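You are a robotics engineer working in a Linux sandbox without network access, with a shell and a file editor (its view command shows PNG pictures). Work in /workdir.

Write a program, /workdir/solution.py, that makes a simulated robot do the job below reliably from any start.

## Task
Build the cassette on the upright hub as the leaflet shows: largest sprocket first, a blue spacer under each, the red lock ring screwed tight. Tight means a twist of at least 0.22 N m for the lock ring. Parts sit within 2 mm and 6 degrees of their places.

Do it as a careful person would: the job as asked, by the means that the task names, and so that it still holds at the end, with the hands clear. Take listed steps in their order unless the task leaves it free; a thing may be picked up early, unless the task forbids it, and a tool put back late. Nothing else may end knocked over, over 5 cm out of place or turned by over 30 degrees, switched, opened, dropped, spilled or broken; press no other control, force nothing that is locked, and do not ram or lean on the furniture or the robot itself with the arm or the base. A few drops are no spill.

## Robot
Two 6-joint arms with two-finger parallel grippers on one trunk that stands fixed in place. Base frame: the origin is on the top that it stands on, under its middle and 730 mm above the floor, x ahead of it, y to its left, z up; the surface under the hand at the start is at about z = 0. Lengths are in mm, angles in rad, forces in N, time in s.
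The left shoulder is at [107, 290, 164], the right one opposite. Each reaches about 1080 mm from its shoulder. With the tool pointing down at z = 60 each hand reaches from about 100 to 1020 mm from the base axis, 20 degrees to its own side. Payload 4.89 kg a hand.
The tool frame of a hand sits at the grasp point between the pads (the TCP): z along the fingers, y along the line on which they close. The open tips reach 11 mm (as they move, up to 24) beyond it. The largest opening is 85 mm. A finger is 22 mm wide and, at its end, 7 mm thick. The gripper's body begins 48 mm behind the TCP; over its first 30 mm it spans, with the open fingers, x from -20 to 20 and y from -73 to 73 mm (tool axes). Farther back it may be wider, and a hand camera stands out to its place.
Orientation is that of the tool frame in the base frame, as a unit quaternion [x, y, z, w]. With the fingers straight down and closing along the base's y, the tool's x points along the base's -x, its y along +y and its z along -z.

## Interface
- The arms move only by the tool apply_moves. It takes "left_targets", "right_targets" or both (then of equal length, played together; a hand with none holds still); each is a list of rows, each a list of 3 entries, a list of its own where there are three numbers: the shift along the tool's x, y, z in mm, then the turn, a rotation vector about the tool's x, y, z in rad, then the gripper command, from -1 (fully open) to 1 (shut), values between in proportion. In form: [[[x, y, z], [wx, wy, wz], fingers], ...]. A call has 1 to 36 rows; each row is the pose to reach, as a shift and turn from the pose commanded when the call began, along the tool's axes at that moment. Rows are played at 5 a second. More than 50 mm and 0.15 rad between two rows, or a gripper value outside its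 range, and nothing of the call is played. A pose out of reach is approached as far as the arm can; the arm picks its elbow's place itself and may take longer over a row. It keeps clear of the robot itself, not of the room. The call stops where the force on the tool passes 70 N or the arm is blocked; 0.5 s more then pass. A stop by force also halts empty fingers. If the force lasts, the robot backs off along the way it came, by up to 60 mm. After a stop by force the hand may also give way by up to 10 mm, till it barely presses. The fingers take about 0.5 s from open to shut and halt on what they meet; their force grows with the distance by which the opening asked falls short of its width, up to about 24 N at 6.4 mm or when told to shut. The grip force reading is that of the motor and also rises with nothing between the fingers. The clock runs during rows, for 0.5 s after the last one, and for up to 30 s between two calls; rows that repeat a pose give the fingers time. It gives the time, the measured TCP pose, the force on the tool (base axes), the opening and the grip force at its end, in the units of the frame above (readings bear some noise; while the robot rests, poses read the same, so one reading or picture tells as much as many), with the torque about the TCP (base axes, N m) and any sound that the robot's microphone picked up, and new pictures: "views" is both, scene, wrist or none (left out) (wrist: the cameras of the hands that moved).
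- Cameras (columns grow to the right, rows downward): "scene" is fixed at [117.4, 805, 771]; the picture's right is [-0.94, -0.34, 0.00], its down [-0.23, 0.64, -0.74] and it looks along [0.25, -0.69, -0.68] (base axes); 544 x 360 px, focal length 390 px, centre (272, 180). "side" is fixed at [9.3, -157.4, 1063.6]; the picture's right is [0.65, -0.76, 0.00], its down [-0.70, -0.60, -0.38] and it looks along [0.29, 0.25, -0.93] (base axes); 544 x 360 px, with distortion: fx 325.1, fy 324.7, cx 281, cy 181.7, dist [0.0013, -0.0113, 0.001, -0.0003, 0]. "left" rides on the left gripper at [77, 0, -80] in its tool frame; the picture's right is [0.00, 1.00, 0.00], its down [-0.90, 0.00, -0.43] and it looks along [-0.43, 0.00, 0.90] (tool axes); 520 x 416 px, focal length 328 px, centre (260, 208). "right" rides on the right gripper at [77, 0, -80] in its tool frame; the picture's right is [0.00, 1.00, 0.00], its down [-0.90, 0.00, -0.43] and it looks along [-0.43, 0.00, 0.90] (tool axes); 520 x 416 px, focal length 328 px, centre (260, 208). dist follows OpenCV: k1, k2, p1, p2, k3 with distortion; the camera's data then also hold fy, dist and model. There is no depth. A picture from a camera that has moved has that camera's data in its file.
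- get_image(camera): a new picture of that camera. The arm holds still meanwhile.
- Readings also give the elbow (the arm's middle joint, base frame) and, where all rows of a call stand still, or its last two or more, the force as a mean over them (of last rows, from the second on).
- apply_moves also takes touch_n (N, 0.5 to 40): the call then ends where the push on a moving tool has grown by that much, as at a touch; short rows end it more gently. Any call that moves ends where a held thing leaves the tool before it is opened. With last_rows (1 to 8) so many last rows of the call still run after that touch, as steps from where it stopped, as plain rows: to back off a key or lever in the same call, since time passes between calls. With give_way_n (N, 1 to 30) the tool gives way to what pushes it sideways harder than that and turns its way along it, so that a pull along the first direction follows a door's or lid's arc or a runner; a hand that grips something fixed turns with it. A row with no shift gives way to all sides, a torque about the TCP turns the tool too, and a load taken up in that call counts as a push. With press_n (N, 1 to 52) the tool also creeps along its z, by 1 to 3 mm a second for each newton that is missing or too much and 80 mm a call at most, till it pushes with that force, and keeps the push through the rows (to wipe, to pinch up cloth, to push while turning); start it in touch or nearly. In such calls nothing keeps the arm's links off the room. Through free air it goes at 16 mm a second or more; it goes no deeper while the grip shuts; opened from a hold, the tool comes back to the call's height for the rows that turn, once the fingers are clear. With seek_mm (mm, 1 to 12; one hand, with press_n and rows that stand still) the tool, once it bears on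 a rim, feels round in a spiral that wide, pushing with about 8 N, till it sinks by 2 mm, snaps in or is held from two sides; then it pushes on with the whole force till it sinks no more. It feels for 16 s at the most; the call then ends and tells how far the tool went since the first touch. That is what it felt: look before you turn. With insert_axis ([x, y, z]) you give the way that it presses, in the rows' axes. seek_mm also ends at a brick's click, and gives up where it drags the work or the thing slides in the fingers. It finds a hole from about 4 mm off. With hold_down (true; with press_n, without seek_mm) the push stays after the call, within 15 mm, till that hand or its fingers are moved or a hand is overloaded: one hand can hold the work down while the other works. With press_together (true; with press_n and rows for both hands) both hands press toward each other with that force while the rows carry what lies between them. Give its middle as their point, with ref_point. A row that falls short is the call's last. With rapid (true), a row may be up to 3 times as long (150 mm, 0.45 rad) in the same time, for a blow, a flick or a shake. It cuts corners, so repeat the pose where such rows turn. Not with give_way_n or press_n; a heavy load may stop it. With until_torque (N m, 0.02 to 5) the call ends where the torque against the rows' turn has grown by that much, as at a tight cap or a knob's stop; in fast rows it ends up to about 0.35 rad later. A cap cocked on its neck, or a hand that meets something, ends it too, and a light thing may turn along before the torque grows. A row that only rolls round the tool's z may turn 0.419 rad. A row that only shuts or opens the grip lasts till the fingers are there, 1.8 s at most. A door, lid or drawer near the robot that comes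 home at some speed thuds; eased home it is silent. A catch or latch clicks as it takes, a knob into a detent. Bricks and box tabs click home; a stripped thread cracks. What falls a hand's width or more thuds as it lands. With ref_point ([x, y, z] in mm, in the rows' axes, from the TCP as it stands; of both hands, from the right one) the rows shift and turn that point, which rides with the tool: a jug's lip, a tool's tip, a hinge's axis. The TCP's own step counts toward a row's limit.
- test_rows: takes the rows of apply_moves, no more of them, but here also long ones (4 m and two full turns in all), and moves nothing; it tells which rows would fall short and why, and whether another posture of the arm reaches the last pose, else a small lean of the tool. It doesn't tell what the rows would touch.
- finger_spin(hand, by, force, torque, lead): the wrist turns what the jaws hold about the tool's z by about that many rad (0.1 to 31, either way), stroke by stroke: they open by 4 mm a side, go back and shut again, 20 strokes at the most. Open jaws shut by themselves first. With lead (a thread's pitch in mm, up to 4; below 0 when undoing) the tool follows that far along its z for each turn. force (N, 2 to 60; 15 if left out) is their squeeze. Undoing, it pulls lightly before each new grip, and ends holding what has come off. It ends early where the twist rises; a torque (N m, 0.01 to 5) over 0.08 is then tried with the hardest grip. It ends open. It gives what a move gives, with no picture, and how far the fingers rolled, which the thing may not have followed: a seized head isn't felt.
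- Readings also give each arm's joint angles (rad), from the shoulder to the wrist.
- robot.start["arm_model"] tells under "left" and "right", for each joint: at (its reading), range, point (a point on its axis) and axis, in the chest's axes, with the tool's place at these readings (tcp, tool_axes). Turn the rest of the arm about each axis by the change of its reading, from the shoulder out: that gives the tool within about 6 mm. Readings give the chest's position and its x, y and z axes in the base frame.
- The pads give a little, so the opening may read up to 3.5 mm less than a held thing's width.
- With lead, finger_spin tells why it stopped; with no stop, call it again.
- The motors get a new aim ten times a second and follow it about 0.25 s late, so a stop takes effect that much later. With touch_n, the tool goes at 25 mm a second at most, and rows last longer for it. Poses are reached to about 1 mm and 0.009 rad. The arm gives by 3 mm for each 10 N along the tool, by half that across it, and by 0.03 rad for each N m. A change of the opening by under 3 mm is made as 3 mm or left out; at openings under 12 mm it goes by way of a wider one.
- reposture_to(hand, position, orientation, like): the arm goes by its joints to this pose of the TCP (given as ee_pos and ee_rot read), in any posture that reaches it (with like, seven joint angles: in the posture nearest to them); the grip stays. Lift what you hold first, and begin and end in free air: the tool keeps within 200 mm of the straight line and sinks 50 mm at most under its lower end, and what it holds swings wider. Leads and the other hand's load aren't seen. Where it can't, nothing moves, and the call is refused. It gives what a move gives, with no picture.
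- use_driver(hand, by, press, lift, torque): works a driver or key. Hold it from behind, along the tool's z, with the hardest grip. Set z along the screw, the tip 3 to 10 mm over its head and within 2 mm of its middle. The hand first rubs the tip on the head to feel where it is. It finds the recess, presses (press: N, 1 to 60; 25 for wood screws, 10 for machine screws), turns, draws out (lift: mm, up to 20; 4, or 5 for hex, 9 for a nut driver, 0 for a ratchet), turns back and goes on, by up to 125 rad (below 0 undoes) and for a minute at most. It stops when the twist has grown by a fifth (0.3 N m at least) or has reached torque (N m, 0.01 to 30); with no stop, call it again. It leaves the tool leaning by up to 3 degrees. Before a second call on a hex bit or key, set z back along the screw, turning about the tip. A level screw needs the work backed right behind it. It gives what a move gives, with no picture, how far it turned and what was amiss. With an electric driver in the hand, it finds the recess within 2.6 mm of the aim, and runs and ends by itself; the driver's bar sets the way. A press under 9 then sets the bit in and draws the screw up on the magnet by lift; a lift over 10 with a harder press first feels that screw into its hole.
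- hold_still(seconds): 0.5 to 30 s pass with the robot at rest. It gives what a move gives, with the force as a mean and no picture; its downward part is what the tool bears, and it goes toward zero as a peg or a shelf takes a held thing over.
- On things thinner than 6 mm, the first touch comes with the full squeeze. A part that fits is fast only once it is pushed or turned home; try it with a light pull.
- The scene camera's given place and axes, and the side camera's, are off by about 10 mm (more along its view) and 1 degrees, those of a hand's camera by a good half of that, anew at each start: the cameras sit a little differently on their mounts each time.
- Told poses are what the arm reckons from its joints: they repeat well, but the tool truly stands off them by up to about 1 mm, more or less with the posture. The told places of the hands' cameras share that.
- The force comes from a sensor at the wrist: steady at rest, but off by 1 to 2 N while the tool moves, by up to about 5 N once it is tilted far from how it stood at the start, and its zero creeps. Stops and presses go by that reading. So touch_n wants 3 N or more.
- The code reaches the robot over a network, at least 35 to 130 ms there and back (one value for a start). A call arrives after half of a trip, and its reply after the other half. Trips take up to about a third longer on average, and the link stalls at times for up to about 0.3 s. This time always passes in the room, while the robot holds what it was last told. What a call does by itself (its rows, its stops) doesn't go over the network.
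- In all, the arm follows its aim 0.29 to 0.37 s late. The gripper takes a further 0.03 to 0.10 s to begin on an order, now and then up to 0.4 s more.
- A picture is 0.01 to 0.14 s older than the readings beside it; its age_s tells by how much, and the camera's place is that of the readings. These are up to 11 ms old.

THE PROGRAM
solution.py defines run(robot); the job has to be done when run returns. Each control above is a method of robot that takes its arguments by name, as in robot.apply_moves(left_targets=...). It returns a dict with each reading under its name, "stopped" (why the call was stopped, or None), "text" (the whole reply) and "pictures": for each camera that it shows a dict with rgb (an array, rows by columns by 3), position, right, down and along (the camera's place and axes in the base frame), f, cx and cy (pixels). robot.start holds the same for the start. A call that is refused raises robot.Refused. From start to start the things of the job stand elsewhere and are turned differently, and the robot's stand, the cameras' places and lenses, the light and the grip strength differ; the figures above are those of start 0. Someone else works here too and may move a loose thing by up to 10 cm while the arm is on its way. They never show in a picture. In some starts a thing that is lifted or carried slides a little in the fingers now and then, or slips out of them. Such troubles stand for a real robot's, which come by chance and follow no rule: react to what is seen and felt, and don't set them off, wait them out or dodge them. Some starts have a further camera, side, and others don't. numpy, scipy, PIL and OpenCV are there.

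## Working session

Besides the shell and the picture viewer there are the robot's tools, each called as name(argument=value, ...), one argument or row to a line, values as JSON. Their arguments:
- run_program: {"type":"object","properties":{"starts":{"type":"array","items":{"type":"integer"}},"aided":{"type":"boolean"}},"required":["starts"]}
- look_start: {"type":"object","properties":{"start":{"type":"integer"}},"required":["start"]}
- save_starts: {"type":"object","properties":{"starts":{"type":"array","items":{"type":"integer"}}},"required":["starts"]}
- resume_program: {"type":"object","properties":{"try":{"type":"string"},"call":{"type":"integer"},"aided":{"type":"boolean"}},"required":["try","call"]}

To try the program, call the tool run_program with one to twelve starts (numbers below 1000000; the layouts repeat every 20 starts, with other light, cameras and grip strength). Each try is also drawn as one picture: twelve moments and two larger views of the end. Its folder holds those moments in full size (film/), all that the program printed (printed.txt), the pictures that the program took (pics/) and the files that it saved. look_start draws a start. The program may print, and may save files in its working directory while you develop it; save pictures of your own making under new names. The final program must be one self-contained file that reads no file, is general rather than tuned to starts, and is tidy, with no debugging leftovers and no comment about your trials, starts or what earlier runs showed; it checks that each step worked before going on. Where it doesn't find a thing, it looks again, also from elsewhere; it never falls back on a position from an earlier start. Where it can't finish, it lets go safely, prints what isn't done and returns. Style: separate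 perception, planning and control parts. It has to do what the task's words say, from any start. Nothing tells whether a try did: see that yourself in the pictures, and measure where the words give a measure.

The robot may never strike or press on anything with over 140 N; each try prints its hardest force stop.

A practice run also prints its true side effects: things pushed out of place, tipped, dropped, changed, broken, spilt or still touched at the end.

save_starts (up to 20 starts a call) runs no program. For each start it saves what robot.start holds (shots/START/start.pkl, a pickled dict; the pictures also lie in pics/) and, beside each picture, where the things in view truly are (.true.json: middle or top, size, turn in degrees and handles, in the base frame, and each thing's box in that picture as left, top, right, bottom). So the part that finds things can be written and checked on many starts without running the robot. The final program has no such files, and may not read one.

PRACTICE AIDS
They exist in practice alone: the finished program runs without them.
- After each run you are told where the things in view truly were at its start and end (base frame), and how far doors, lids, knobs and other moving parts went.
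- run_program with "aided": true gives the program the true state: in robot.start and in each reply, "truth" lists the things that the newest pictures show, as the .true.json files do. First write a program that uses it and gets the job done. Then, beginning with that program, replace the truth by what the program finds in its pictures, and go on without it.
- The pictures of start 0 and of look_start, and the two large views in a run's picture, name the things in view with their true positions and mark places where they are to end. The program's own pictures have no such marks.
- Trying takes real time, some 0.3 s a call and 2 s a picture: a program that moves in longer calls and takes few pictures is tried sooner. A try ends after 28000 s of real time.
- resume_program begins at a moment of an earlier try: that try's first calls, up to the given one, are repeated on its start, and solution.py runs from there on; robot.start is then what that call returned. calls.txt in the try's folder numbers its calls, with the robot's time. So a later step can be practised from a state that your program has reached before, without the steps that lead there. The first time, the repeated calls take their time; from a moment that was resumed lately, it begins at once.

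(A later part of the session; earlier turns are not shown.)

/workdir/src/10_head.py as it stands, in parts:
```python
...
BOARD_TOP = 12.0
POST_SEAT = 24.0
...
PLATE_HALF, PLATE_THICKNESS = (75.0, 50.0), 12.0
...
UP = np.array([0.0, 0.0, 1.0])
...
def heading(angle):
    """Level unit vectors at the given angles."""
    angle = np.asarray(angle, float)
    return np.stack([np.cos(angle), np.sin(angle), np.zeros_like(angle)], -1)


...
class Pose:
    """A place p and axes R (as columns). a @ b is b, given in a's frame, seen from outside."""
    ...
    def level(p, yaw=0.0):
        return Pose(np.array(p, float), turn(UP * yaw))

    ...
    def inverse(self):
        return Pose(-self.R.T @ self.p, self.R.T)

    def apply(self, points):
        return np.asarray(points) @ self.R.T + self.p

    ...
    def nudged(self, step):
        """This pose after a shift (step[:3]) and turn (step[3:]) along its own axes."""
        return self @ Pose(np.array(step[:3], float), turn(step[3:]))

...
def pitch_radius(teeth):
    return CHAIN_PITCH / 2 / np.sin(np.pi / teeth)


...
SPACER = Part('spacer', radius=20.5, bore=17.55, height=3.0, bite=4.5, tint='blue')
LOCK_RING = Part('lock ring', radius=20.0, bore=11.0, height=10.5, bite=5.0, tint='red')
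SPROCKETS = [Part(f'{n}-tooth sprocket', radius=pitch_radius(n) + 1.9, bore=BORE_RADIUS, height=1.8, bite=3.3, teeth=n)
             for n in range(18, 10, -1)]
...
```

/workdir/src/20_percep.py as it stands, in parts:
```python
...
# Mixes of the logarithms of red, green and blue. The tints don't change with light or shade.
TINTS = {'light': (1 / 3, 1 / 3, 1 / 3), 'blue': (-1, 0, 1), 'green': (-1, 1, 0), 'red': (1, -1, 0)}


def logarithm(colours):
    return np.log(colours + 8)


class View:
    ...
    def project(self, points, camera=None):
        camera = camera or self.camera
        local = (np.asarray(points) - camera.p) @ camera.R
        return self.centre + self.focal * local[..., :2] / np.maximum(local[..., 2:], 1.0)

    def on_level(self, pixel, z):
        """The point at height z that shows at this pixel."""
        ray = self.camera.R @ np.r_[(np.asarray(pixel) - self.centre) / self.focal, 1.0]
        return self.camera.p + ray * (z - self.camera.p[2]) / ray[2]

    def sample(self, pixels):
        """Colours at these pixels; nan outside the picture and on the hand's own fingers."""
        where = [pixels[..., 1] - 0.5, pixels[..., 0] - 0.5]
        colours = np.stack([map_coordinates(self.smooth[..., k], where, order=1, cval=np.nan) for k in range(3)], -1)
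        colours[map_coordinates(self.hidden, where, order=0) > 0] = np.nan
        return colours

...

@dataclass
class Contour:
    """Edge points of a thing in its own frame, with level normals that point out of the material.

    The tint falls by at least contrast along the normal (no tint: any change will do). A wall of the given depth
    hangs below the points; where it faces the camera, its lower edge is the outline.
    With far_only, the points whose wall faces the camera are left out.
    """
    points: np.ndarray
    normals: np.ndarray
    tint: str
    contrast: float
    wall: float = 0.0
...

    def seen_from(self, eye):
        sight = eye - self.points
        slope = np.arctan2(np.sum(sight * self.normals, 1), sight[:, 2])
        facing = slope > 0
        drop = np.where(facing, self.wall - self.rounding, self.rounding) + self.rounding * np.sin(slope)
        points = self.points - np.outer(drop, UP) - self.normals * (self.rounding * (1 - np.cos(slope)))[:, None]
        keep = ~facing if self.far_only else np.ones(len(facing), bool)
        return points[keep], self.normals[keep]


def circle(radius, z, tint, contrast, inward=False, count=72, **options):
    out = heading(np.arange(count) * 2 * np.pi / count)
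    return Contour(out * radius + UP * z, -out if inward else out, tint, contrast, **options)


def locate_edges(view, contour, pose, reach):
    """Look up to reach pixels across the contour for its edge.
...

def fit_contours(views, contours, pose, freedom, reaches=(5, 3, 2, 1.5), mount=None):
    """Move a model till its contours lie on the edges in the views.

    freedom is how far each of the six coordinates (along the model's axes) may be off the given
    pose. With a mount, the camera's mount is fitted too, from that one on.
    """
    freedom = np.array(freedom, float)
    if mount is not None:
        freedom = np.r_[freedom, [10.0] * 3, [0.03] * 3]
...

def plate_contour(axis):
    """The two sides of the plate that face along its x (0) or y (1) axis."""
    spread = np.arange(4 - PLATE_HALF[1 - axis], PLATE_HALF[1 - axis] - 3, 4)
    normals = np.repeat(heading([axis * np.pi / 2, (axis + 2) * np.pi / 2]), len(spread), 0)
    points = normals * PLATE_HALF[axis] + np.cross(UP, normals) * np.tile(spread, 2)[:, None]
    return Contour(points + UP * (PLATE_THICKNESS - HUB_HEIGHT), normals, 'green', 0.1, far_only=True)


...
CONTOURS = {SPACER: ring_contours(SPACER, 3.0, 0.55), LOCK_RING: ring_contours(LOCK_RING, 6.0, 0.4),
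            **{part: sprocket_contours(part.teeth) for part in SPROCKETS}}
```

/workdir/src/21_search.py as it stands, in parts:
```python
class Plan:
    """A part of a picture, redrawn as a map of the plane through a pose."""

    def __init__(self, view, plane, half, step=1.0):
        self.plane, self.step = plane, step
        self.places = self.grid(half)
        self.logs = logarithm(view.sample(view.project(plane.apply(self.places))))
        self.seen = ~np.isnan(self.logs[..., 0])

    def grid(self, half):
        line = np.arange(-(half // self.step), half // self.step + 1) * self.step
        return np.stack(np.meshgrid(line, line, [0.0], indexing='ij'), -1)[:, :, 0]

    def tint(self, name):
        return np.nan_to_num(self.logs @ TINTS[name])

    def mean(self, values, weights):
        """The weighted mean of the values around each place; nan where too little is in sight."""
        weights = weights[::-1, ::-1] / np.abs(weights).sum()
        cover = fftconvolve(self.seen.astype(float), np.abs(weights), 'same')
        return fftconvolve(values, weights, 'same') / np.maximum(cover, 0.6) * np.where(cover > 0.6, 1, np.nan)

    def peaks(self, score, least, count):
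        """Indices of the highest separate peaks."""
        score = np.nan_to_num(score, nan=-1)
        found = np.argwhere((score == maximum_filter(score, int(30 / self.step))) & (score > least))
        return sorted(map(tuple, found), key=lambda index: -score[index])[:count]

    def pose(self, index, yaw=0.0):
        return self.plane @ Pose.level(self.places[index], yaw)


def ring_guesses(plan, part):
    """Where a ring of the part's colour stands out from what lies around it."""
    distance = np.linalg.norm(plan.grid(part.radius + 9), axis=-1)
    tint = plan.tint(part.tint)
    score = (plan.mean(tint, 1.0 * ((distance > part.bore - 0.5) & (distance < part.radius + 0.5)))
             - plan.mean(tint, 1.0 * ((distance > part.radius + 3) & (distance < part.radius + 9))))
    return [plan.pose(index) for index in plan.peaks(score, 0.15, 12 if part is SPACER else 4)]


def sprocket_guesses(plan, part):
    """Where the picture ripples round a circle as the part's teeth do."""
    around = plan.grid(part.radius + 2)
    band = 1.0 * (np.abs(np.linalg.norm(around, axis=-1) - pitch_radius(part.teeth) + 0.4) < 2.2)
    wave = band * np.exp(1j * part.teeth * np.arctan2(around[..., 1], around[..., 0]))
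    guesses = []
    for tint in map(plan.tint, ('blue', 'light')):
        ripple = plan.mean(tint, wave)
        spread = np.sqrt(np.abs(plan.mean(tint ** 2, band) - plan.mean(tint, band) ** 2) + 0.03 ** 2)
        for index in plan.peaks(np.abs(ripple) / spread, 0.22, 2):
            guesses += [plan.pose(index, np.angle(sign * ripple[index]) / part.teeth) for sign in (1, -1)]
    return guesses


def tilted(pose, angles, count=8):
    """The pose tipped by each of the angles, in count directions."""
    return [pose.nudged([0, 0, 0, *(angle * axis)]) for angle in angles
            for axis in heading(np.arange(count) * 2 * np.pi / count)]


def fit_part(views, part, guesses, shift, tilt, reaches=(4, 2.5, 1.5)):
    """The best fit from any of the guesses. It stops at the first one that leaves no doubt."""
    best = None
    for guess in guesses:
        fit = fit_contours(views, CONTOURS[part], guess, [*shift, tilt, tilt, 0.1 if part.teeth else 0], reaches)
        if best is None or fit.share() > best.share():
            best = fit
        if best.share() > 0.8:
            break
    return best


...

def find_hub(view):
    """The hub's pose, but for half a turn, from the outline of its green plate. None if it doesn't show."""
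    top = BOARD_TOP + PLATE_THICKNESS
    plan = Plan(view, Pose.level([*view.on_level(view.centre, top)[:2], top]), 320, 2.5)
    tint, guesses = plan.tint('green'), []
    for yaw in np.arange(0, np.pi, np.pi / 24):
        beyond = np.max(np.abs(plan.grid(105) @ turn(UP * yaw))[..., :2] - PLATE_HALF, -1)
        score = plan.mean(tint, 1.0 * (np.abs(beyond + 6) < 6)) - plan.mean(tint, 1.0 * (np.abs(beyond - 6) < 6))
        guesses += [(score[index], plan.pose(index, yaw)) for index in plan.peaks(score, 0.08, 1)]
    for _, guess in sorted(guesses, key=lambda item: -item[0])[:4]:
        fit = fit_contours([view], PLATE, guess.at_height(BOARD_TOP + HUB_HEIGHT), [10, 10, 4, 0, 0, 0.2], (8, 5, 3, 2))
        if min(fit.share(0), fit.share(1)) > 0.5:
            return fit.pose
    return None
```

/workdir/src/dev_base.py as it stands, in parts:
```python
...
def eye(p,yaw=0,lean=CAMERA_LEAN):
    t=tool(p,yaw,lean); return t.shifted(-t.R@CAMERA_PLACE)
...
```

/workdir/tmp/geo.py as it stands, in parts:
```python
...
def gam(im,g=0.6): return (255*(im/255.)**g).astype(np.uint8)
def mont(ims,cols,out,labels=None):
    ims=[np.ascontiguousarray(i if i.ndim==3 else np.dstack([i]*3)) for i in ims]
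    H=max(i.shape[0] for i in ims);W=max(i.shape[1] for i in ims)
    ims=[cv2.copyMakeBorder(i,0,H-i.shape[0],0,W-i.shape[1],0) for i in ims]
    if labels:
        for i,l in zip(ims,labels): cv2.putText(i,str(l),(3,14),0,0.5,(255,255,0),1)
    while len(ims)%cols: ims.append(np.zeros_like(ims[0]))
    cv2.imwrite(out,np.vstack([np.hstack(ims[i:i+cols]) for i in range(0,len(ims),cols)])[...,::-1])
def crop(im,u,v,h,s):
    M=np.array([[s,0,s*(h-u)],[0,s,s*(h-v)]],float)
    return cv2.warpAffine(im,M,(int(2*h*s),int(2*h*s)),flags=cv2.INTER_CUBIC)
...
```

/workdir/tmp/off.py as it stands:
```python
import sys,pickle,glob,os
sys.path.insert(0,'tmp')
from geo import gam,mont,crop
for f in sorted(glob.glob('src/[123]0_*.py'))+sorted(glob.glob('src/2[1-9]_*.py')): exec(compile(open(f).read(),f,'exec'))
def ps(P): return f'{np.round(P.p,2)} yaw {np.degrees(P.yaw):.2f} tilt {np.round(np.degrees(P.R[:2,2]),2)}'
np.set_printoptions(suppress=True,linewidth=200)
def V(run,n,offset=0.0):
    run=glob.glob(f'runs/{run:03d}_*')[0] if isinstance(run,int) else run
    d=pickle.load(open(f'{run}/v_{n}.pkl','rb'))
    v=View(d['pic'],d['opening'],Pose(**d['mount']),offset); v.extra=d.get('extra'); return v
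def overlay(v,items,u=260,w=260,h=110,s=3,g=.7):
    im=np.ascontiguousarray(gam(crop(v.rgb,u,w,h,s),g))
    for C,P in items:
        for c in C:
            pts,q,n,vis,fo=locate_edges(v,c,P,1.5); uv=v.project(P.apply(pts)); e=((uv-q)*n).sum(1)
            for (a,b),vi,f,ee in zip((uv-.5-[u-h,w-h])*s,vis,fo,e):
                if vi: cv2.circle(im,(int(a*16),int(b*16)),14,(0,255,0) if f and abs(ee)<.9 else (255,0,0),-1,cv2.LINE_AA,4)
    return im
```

```bash
cd /workdir && cut -c1-170 runs/012_start0/printed.txt | head -14
```

```text
left [334.81  95.09 133.5 ] yaw -89.83 tilt [0. 0.] [216 288 360 240 240 360] [190 219 225 193 115 215] [-0.301  -3.0013 -1.703   0.0006  0.005  -0.0067]
tilt 0.07 rho 0.8 wig 0.03 e (0, 0) -> OK  F [0.4 0.2 0.2] [-0.3  0.3 -6.7] -14.1 pivot 0.3 -> 0.5 held [ 1.2 -0.  16.5] hub moved [-0.   0.1] 0.89
tilt 0.07 rho 0.8 wig 0.03 e (0.7, 0) -> OK  F [-3.7 -0.6  1.6] [-0.1  0.  -6.8] -13.9 pivot 0.4 -> 1.6 held [ 1.4 -0.  16.3] hub moved [ 0.3 -0. ] 0.84
tilt 0.07 rho 0.8 wig 0.03 e (-0.7, 0) -> OK  F [0.6 0.3 0.1] [-0.7  0.1 -7.1] -14.6 pivot 1.1 -> 1.6 held [ 1.4  0.1 16.3] hub moved [ 0.  -0.3] 0.86
tilt 0.07 rho 0.8 wig 0.03 e (0, 0.7) -> JAM F [-2.6 -1.9  0.9] [-0.7  0.4 -6.4] -9.9 pivot 1.1 -> 1.8 held [ 1.5  0.1 16.2] hub moved [-0.2  0.2] 0.81
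tilt 0.07 rho 0.8 wig 0.03 e (0, -0.7) -> OK  F [-1.6  3.4  0.2] [-0.4 -0.3 -6.8] -13.8 pivot 1.1 -> 1.7 held [ 1.5  0.1 16.2] hub moved [ 0.4 -0.3] 0.81
tilt 0.07 rho 0.8 wig 0.03 e (0.7, 0.7) -> JAM F [-2.8 -1.7  1. ] [-0.6  0.4 -7. ] -9.3 pivot 1.2 -> 2.2 held [ 1.7  0.  15.9] hub moved [0.1 0. ] 0.86
tilt 0.07 rho 0.8 wig 0.03 e (-0.7, -0.7) -> OK  F [3.7 1.4 0.1] [-0.5 -0.3 -6.8] -13.5 pivot 1.5 -> 1.8 held [ 1.3 -0.  16.3] hub moved [ 0.1 -0.1] 0.86
tilt 0 rho 0.8 wig 0.03 e (0, 0) -> OK  F [ 0.4 -0.2 -0.1] [-0.5  0.3 -6.1] -13.8 pivot 1.8 -> 2.1 held [ 1.5  0.  16.1] hub moved [ 0. -0.] 0.84
tilt 0 rho 0.8 wig 0.03 e (0.7, 0) -> JAM F [-2.5 -1.   1. ] [-0.7  0.3 -6. ] -11.7 pivot 1.8 -> 2.6 held [ 1.5 -0.  16.1] hub moved [0.2 0.2] 0.83
tilt 0 rho 0.8 wig 0.03 e (-0.7, 0) -> OK  F [0.4 0.  0.1] [-0.7 -0.1 -6.6] -13.5 pivot 2.7 -> 2.4 held [ 1.4 -0.  16.2] hub moved [-0.2 -0. ] 0.85
tilt 0 rho 0.8 wig 0.03 e (0, 0.7) -> OK  F [-2.7 -1.8  1.3] [-0.7  0.3 -6.6] -14.1 pivot 2.5 -> 2.4 held [ 1.3 -0.  16.2] hub moved [-0. -0.] 0.84
tilt 0 rho 0.8 wig 0.03 e (0, -0.7) -> JAM F [-4.   3.5  1. ] [-0.1 -0.2 -6.3] -9.9 pivot 2.6 -> 3.4 held [ 1.4  0.  16.1] hub moved [ 0.3 -0.1] 0.8
tilt 0 rho 0.8 wig 0.03 e (0.7, 0.7) -> JAM F [-2.8 -1.3  1.8] [-0.6 -0.1 -6. ] -12.9 pivot 3.7 -> 6.8 held [ 1.5  0.1 15.9] hub moved [0.1 0. ] 0.83
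```

```bash
cd /workdir
python - <<'E'
s=open('src/20_percep.py').read()
a=s.index('def fit_contours'); b=s.index('def plate_contour')
new='''def edge_errors(view, pose, points, pixels, across):
    """How many pixels the points lie off their edges, and the slopes of that for a nudge of model or camera."""
    local = view.camera.inverse().apply(pose.apply(points))
    depth = np.maximum(local[:, 2:], 1.0)
    errors = np.sum((view.centre + view.focal * local[:, :2] / depth - pixels) * across, 1)
    slope = np.c_[across, -np.sum(across * local[:, :2] / depth, 1)] * view.focal / depth
    in_model = slope @ view.camera.R.T @ pose.R
    return errors, np.c_[in_model, np.cross(points, in_model), -slope, -np.cross(local, slope)]


def fit_contours(views, contours, start, freedom, reaches=(5, 3, 2, 1.5), mount=None):
    """Move a model till its contours lie on the edges in the views.

    freedom is how far each of the six coordinates (along the model's axes) may be off the start.
    With a mount, the camera's mount is fitted too, from that one on.
    """
    freedom = np.r_[freedom, np.repeat([10.0, 0.03], 3) * (mount is not None)]
    step, pose = np.zeros(12), start
    for reach in reaches:
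        edges = [(view, locate_edges(view, contour, pose, reach)) for view in views for contour in contours]
        found = [(view, [column[edge[4]] for column in edge[:3]]) for view, edge in edges]
        for _ in range(5):
            errors, slopes = map(np.concatenate, zip(*(edge_errors(view, pose, *edge) for view, edge in found)))
            slopes *= freedom
            weighted = slopes.T / (1 + (errors / max(0.5, reach / 3)) ** 2)
            step -= np.linalg.solve(weighted @ slopes + np.eye(12), weighted @ errors + step)
            pose = start.nudged((step * freedom)[:6])
            for view in views if mount is not None else ():
                view.camera = view.told @ mount.nudged((step * freedom)[6:])
    counts = [(edge[3].sum(), np.sum(edge[4] & (np.abs(edge_errors(view, pose, *edge[:3])[0]) < 0.9)))
              for view, edge in edges]
    return Fit(pose, *np.reshape(counts, (len(views), len(contours), 2)).transpose(2, 0, 1))


'''
s=s[:a]+new+s[b:]
a=s.index('@dataclass\nclass Fit'); b=s.index('def edge_errors')
s=s[:a]+'''@dataclass
class Fit:
    """A fitted pose, and for each view and contour how many points were in sight and on an edge."""
    pose: Pose
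    visible: np.ndarray
    matched: np.ndarray

    def share(self, contours=slice(None), views=slice(None)):
        return float(np.sum(self.matched[views, contours]) / max(np.sum(self.visible[views, contours]), 20))


'''+s[b:]
s=s.replace('''        keep = ~facing if self.far_only else np.ones(len(facing), bool)
''','''        keep = ~(facing & self.far_only) & (eye[2] > GRAZING * np.linalg.norm(eye))
''')
s=s.replace('''

def logarithm(''','''GRAZING = 0.35  # The sine of the lowest angle from which a flat thing's outline still tells its pose.


def logarithm(''',1).replace("'red': (1, -1, 0)}\nGRAZING","'red': (1, -1, 0)}\nGRAZING")
open('src/20_percep.py','w').write(s)
E
sed -n 1,14p src/20_percep.py
cat > tmp/t.py <<'E'
exec(open('tmp/off.py').read())
import time
ims=[]
for run,n,P in [(7,'ring0',None),(7,'ring1',None),(7,'ring2',None),(7,'ring3',None),(7,'ringgrip',None),(7,'ringheld',None)]:
    v=V(run,n); t=logarithm(v.smooth)@TINTS['red']; t=gaussian_filter(t,3); w,u=np.argwhere(t>t.max()*.8).mean(0)
    ims.append(gam(crop(v.rgb,u,w,70,3),.6)); print(n,t.max(),ps(v.tool))
for s,n in [(5,0),(5,1),(5,2),(6,1),(6,2),(15,1)]:
    v=V(f'runs/011_start{s}',f'surleft{n}'); t=logarithm(v.smooth)@TINTS['red']; t=gaussian_filter(t,2); t[290:]=0; w,u=np.unravel_index(t.argmax(),t.shape)
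    ims.append(gam(crop(v.rgb,u,w,35,6),.6)); print(s,n,t.max(),v.on_level((u,w),20))
mont(ims,4,'tmp/a.png')
E
python tmp/t.py
```

```text
# ======================================================================================
# Perception
# ======================================================================================

# Mixes of the logarithms of red, green and blue. The tints don't change with light or shade.
TINTS = {'light': (1 / 3, 1 / 3, 1 / 3), 'blue': (-1, 0, 1), 'green': (-1, 1, 0), 'red': (1, -1, 0)}
GRAZING = 0.35  # The sine of the lowest angle from which a flat thing's outline still tells its pose.


def logarithm(colours):
    return np.log(colours + 8)


class View:
ring0 1.1820546730361798 [499.1 397.9  64.5] yaw -0.74 tilt [-24.62   0.14]
ring1 1.4272258726004383 [463.63 397.61  60.11] yaw 17.59 tilt [0.3  0.05]
ring2 1.3715118753804896 [464.46 397.96  59.71] yaw -13.06 tilt [0.1  0.07]
ring3 1.3841404916103968 [464.51 397.52  60.31] yaw -33.82 tilt [ 0.18 -0.18]
ringgrip 1.4685101824656837 [464.77 397.83  38.39] yaw 16.86 tilt [0.23 0.03]
ringheld 1.3604473670907404 [380.01 199.58 240.58] yaw 32.81 tilt [0.04 0.07]
5 0 0.3282960108371762 [231.1293362  397.95120625  20.        ]
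5 1 1.4668430110799942 [394.59627909 504.55963749  20.        ]
5 2 1.3172589117885694 [398.71780344 491.34164286  20.        ]
6 1 1.3839055408105336 [400.50164392 514.20353389  20.        ]
6 2 1.4637236559983307 [398.16550167 508.89683633  20.        ]
15 1 1.3200015771145313 [379.91836885 514.48164514  20.        ]
```

View /workdir/tmp/a.png

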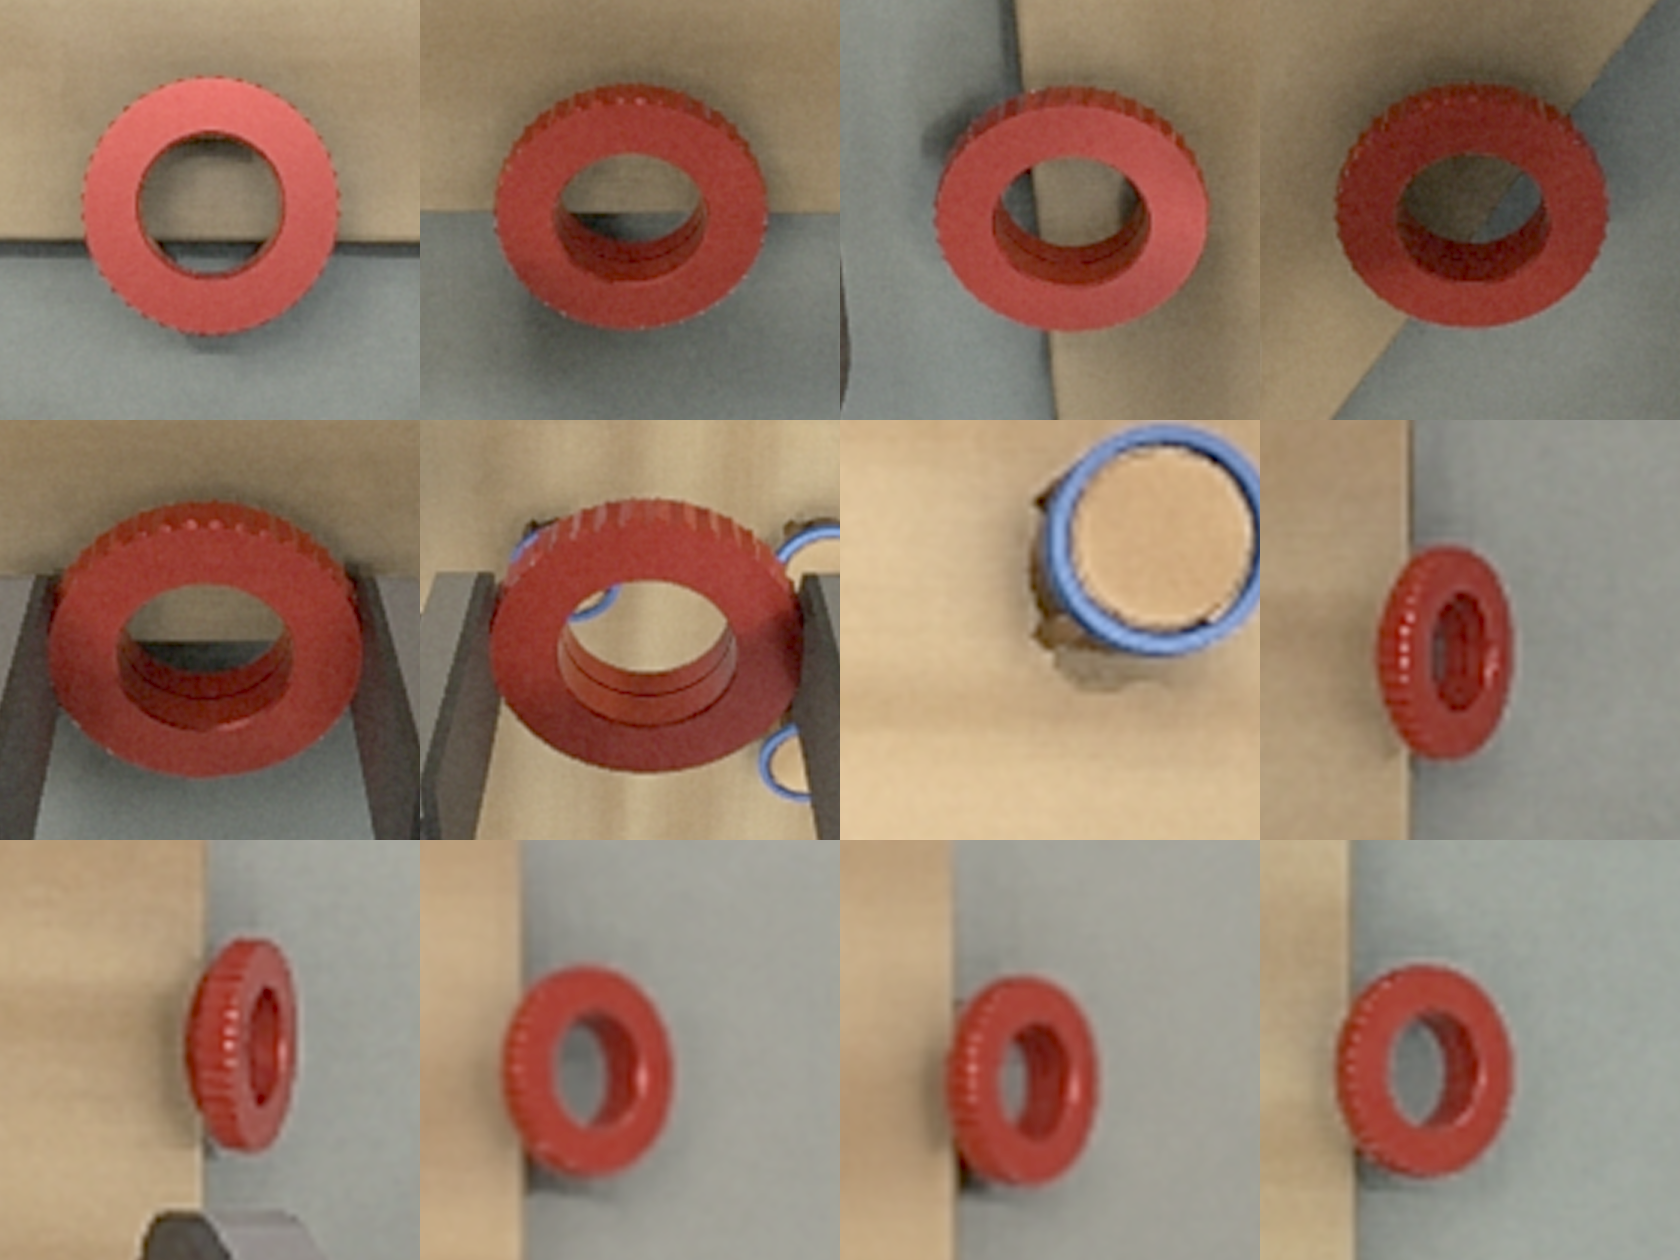

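```bash
cd /workdir && python - <<'E'
s=open('src/20_percep.py').read()
a=s.index('    def seen_from'); b=s.index('def circle')
s=s[:a]+'''    def seen_from(self, eye):
        """The points of the outline that show from the eye, and their normals."""
        sight = eye - self.points
        slope = np.arctan2(np.sum(sight * self.normals, 1), sight[:, 2])
        facing = slope > 0
        drop = np.where(facing, self.wall - self.rounding, self.rounding) + self.rounding * np.sin(slope)
        points = self.points - np.outer(drop, UP) - self.normals * (self.rounding * (1 - np.cos(slope)))[:, None]
        keep = ~(facing & self.far_only) & (eye[2] > GRAZING * np.linalg.norm(eye))
        hole = -np.sum(self.points * self.normals, 1)
        keep &= (hole < 0) | (2 * hole * np.abs(np.tan(slope)) * eye[2] ** 2 >= self.wall * eye[:2] @ eye[:2])
        return points[keep], self.normals[keep]


'''+s[b:]
open('src/20_percep.py','w').write(s)

s=open('src/21_search.py').read()
a=s.index('def ring_guesses'); b=s.index('def find_hub')
s=s[:a]+'''def ring_guesses(plan, part):
    """Where a ring of the part's colour stands out from what lies around it."""
    distance = np.linalg.norm(plan.grid(part.radius + 9), axis=-1)
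    tint = plan.tint(part.tint)
    score = (plan.mean(tint, 1.0 * ((distance > 0.7 * part.bore) & (distance < part.radius + 1)))
             - plan.mean(tint, 1.0 * ((distance > part.radius + 3) & (distance < part.radius + 9))))
    return [[plan.pose(index)] for index in plan.peaks(score, 0.12, 12 if part is SPACER else 4)]


def sprocket_guesses(plan, part):
    """Where the picture ripples round a circle as the part's teeth do; they may be lighter or darker."""
    around = plan.grid(part.radius + 2)
    band = 1.0 * (np.abs(np.linalg.norm(around, axis=-1) - pitch_radius(part.teeth) + 0.4) < 2.2)
    wave = band * np.exp(1j * part.teeth * np.arctan2(around[..., 1], around[..., 0]))
    guesses = []
    for tint in map(plan.tint, ('blue', 'light')):
        ripple = plan.mean(tint, wave)
        spread = np.sqrt(np.abs(plan.mean(tint ** 2, band) - plan.mean(tint, band) ** 2) + 0.03 ** 2)
        guesses += [[plan.pose(index, np.angle(sign * ripple[index]) / part.teeth) for sign in (-1, 1)]
                    for index in plan.peaks(np.abs(ripple) / spread, 0.22, 2)]
    return guesses


def tilted(poses, angles, count=8):
    """The poses, and each of them tipped by each of the angles in count directions."""
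    return poses + [pose.nudged([0, 0, 0, *(angle * axis)]) for angle in angles for pose in poses
                    for axis in heading(np.arange(count) * 2 * np.pi / count)]


def fit_part(views, part, guesses, shift, tilt, reaches=(4, 2.5, 1.5), sure=0.85):
    """The best fit from any of the guesses. It stops at the first one that is sure."""
    best = None
    for guess in guesses:
        fit = fit_contours(views, CONTOURS[part], guess, [*shift, tilt, tilt, 0.1 if part.teeth else 0], reaches)
        if best is None or fit.share() > best.share():
            best = fit
        if best.share() > sure:
            break
    return best


def find_parts(views, part, thorough=False):
    """All parts of a kind that two or more of the views show lying low. Thorough, also tipped ones."""
    found = []
    angles = ((0.25, 0.5) if part.teeth else (0.4, 0.8)) if thorough else ()
    for view in views:
        plan = Plan(view, POST_SEAT, 1.5)
        for guesses in (sprocket_guesses if part.teeth else ring_guesses)(plan, part):
            if any(np.linalg.norm((guesses[0].p - pose.p)[:2]) < 20 for pose in found):
                continue
            fits = [fit_part([view], part, [guess], (5, 5, 10), 0.2) for guess in tilted(guesses, angles)]
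            guesses = [fit.pose for fit in sorted(fits, key=Fit.share, reverse=True)[:4] if fit.share() > 0.5]
            guesses = [Pose(view.on_level(view.project(guess.p), z), guess.R) for z in (26, 18, 10, 34, 2)
                       for guess in guesses]
            fit = fit_part(views, part, guesses, (5, 5, 5), 0.2)
            if fit and fit.share() > 0.6 and np.sum(fit.matched.sum(1) > 35) > 1 and -3 < fit.pose.p[2] < 50:
                found.append(fit.pose)
    return found


'''+s[b:]
s=s.replace('''    """A part of a picture, redrawn as a map of the plane through a pose."""

    def __init__(self, view, plane, half, step=1.0):
        self.plane, self.step = plane, step
        self.places = self.grid(half)
        self.logs = logarithm(view.sample(view.project(plane.apply(self.places))))
''','''    """A picture, redrawn as a map of the level plane at height z."""

    def __init__(self, view, z, step):
        self.step = step
        self.places = view.on_level(view.centre, z) + self.grid(320)
        self.logs = logarithm(view.sample(view.project(self.places)))
''').replace("        return self.plane @ Pose.level(self.places[index], yaw)","        return Pose.level(self.places[index], yaw)")
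s=s.replace('''    top = BOARD_TOP + PLATE_THICKNESS
    plan = Plan(view, Pose.level([*view.on_level(view.centre, top)[:2], top]), 320, 2.5)
''','''    plan = Plan(view, BOARD_TOP + PLATE_THICKNESS, 2.5)
''')
open('src/21_search.py','w').write(s)
E
cat > tmp/t.py <<'E'
exec(open('tmp/off.py').read())
import time
for s in sys.argv[1:]:
    d=f'runs/011_start{s}'; out=[]
    for side,parts in (('left',[SPACER,LOCK_RING]),('right',SPROCKETS)):
        vs=[V(d,f'sur{side}{i}') for i in range(3)]
        for p in parts:
            t=time.time(); F=find_parts(vs,p,thorough=p is LOCK_RING)
            sh=[round(fit_part(vs,p,[f],(1,1,1),.1).share(),2) for f in F]
            out.append(f'{p.name[:2]}:{len(F)} {min(sh or [0])}'+(f' {[ps(f) for f in F]} {time.time()-t:.1f}s' if p is LOCK_RING else ''))
    print(s,' | '.join(out))
E
export OMP_NUM_THREADS=1; time (python tmp/t.py 1 2 4 5 6 7 & python tmp/t.py 10 12 13 15 16 18; wait)
```

```text
10 sp:8 0.66 | lo:1 0.8 ['[317.44 464.79  22.8 ] yaw 0.23 tilt [-2.57  3.49]'] 1.1s | 18:1 0.97 | 17:1 0.86 | 16:1 0.92 | 15:1 0.92 | 14:1 0.92 | 13:0 0 | 12:0 0 | 11:0 0
12 sp:8 0.78 | lo:1 0.91 ['[362.82 434.38  22.4 ] yaw 0.05 tilt [-0.83  1.52]'] 0.7s | 18:1 0.93 | 17:1 0.89 | 16:1 0.97 | 15:1 0.97 | 14:1 0.94 | 13:0 0 | 12:0 0 | 11:0 0
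13 sp:8 0.81 | lo:1 0.91 ['[329.97 458.2   22.37] yaw 1.00 tilt [0.74 1.12]'] 0.8s | 18:1 1.0 | 17:1 0.88 | 16:1 0.97 | 15:0 0 | 14:1 0.93 | 13:0 0 | 12:0 0 | 11:0 0
15 sp:8 0.79 | lo:1 0.99 ['[384.12 509.86  15.08] yaw -4.18 tilt [ 0.22 29.04]'] 0.7s | 18:1 0.99 | 17:1 0.86 | 16:1 0.96 | 15:1 0.96 | 14:1 0.92 | 13:0 0 | 12:0 0 | 11:0 0
16 sp:8 0.78 | lo:1 0.95 ['[368.8  360.08  22.69] yaw -0.01 tilt [-0.97 -0.06]'] 0.5s | 18:1 0.92 | 17:1 0.89 | 16:1 0.95 | 15:1 0.96 | 14:1 0.91 | 13:0 0 | 12:0 0 | 11:0 0
18 sp:8 0.71 | lo:1 0.92 ['[378.47 389.81  22.95] yaw 0.00 tilt [0.29 0.95]'] 0.5s | 18:1 0.96 | 17:1 0.88 | 16:1 0.92 | 15:0 0 | 14:0 0 | 13:0 0 | 12:0 0 | 11:0 0
1 sp:8 0.82 | lo:1 0.94 ['[354.88 382.26  23.09] yaw 0.17 tilt [0.58 0.26]'] 0.7s | 18:1 0.92 | 17:1 0.89 | 16:1 0.94 | 15:1 0.97 | 14:1 0.92 | 13:0 0 | 12:0 0 | 11:0 0
2 sp:8 0.8 | lo:1 0.97 ['[536.55 300.33  12.74] yaw -0.02 tilt [16.16  0.42]'] 0.4s | 18:1 0.93 | 17:1 0.84 | 16:1 0.94 | 15:1 0.92 | 14:1 0.93 | 13:0 0 | 12:0 0 | 11:0 0
4 sp:8 0.77 | lo:1 0.95 ['[366.12 488.59  21.45] yaw 0.01 tilt [0.09 0.35]'] 0.6s | 18:1 0.88 | 17:1 0.74 | 16:1 0.88 | 15:1 0.83 | 14:1 0.85 | 13:0 0 | 12:0 0 | 11:0 0
5 sp:8 0.62 | lo:0 0 [] 1.0s | 18:1 0.9 | 17:2 0.63 | 16:1 0.94 | 15:1 0.89 | 14:0 0 | 13:0 0 | 12:0 0 | 11:0 0
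6 sp:8 0.78 | lo:1 0.97 ['[404.48 510.76  12.02] yaw -0.23 tilt [ 0.94 29.94]'] 0.5s | 18:1 0.73 | 17:1 0.69 | 16:1 0.71 | 15:1 0.75 | 14:1 0.71 | 13:0 0 | 12:0 0 | 11:0 0
7 sp:8 0.78 | lo:1 0.91 ['[390.   370.72  21.71] yaw -0.02 tilt [-1.13  1.03]'] 0.6s | 18:1 1.0 | 17:0 0 | 16:1 0.98 | 15:1 0.96 | 14:0 0 | 13:0 0 | 12:0 0 | 11:0 0
real	0m32.992s
user	1m0.446s
sys	0m3.509s
```

```bash
cd /workdir && cat > tmp/t.py <<'E'
exec(open('tmp/off.py').read())
S={18:(417,-40,-90),17:(213,-145,-73),16:(417,-250,-56),15:(315,-145,-39),14:(417,-145,-22),13:(213,-40,-5),12:(315,-250,12),11:(315,-40,29)}
d='runs/011_start7'
vs=[V(d,f'surright{i}') for i in range(3)]
ims=[]
for p in SPROCKETS:
    P=Pose.level([*S[p.teeth][:2],25.8],np.radians(S[p.teeth][2]))
    for v in vs[2:]:
        G=sprocket_guesses(Plan(v,24,1.5),p)
        f=fit_part([v],p,[P],(5,5,10),.2)
        print(p.teeth,S[p.teeth],[np.round(g[0].p[:2]).tolist() for g in G],ps(f.pose),f.visible,f.matched)
        u=v.project(P.p); ims.append(overlay(v,[(CONTOURS[p],P)],u[0],u[1],42,4))
mont(ims,4,'tmp/a.png')
E
python tmp/t.py
```

```text
18 (417, -40, -90) [[418.0, -39.0], [239.0, 117.0], [151.0, 6.0], [494.0, -243.0]] [417.3  -40.05  27.62] yaw -90.08 tilt [0.05 0.95] [[45 29]] [[44 29]]
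17 (213, -145, -73) [[436.0, 105.0], [245.0, 120.0], [508.0, -243.0], [143.0, -118.0]] [ 214.12 -144.81   29.13] yaw -72.92 tilt [-0.85  0.5 ] [[92 28]] [[91 28]]
16 (417, -250, -56) [[443.0, 105.0], [418.0, -250.0], [508.0, -240.0], [443.0, 105.0]] [ 417.29 -249.26   28.58] yaw -55.73 tilt [-1.29  0.2 ] [[59 28]] [[59 28]]
15 (315, -145, -39) [[436.0, 101.0], [242.0, 120.0], [503.0, -244.0], [148.0, -69.0]] [ 315.47 -144.83   30.27] yaw -39.02 tilt [-2.32  0.32] [[87 26]] [[85 26]]
14 (417, -145, -22) [[439.0, 111.0], [418.0, 45.0], [503.0, -247.0], [140.0, 53.0]] [ 417.11 -144.88   28.4 ] yaw -22.02 tilt [ 0.29 -0.51] [[85 25]] [[85 25]]
13 (213, -40, -5) [[442.0, 98.0], [220.0, 125.0], [143.0, 51.0], [143.0, 99.0]] [213.9  -40.03  27.78] yaw -4.79 tilt [-0.62  1.18] [[68 29]] [[68 29]]
12 (315, -250, 12) [[439.0, 116.0], [418.0, 50.0], [145.0, 51.0], [524.0, -243.0]] [ 315.7  -249.25   29.44] yaw 12.06 tilt [-0.97 -1.57] [[66 29]] [[66 29]]
11 (315, -40, 29) [[413.0, 51.0], [446.0, 98.0], [139.0, 96.0], [530.0, -244.0]] [315.31 -39.75  27.55] yaw 29.04 tilt [-1.46  0.65] [[58 29]] [[55 29]]
```

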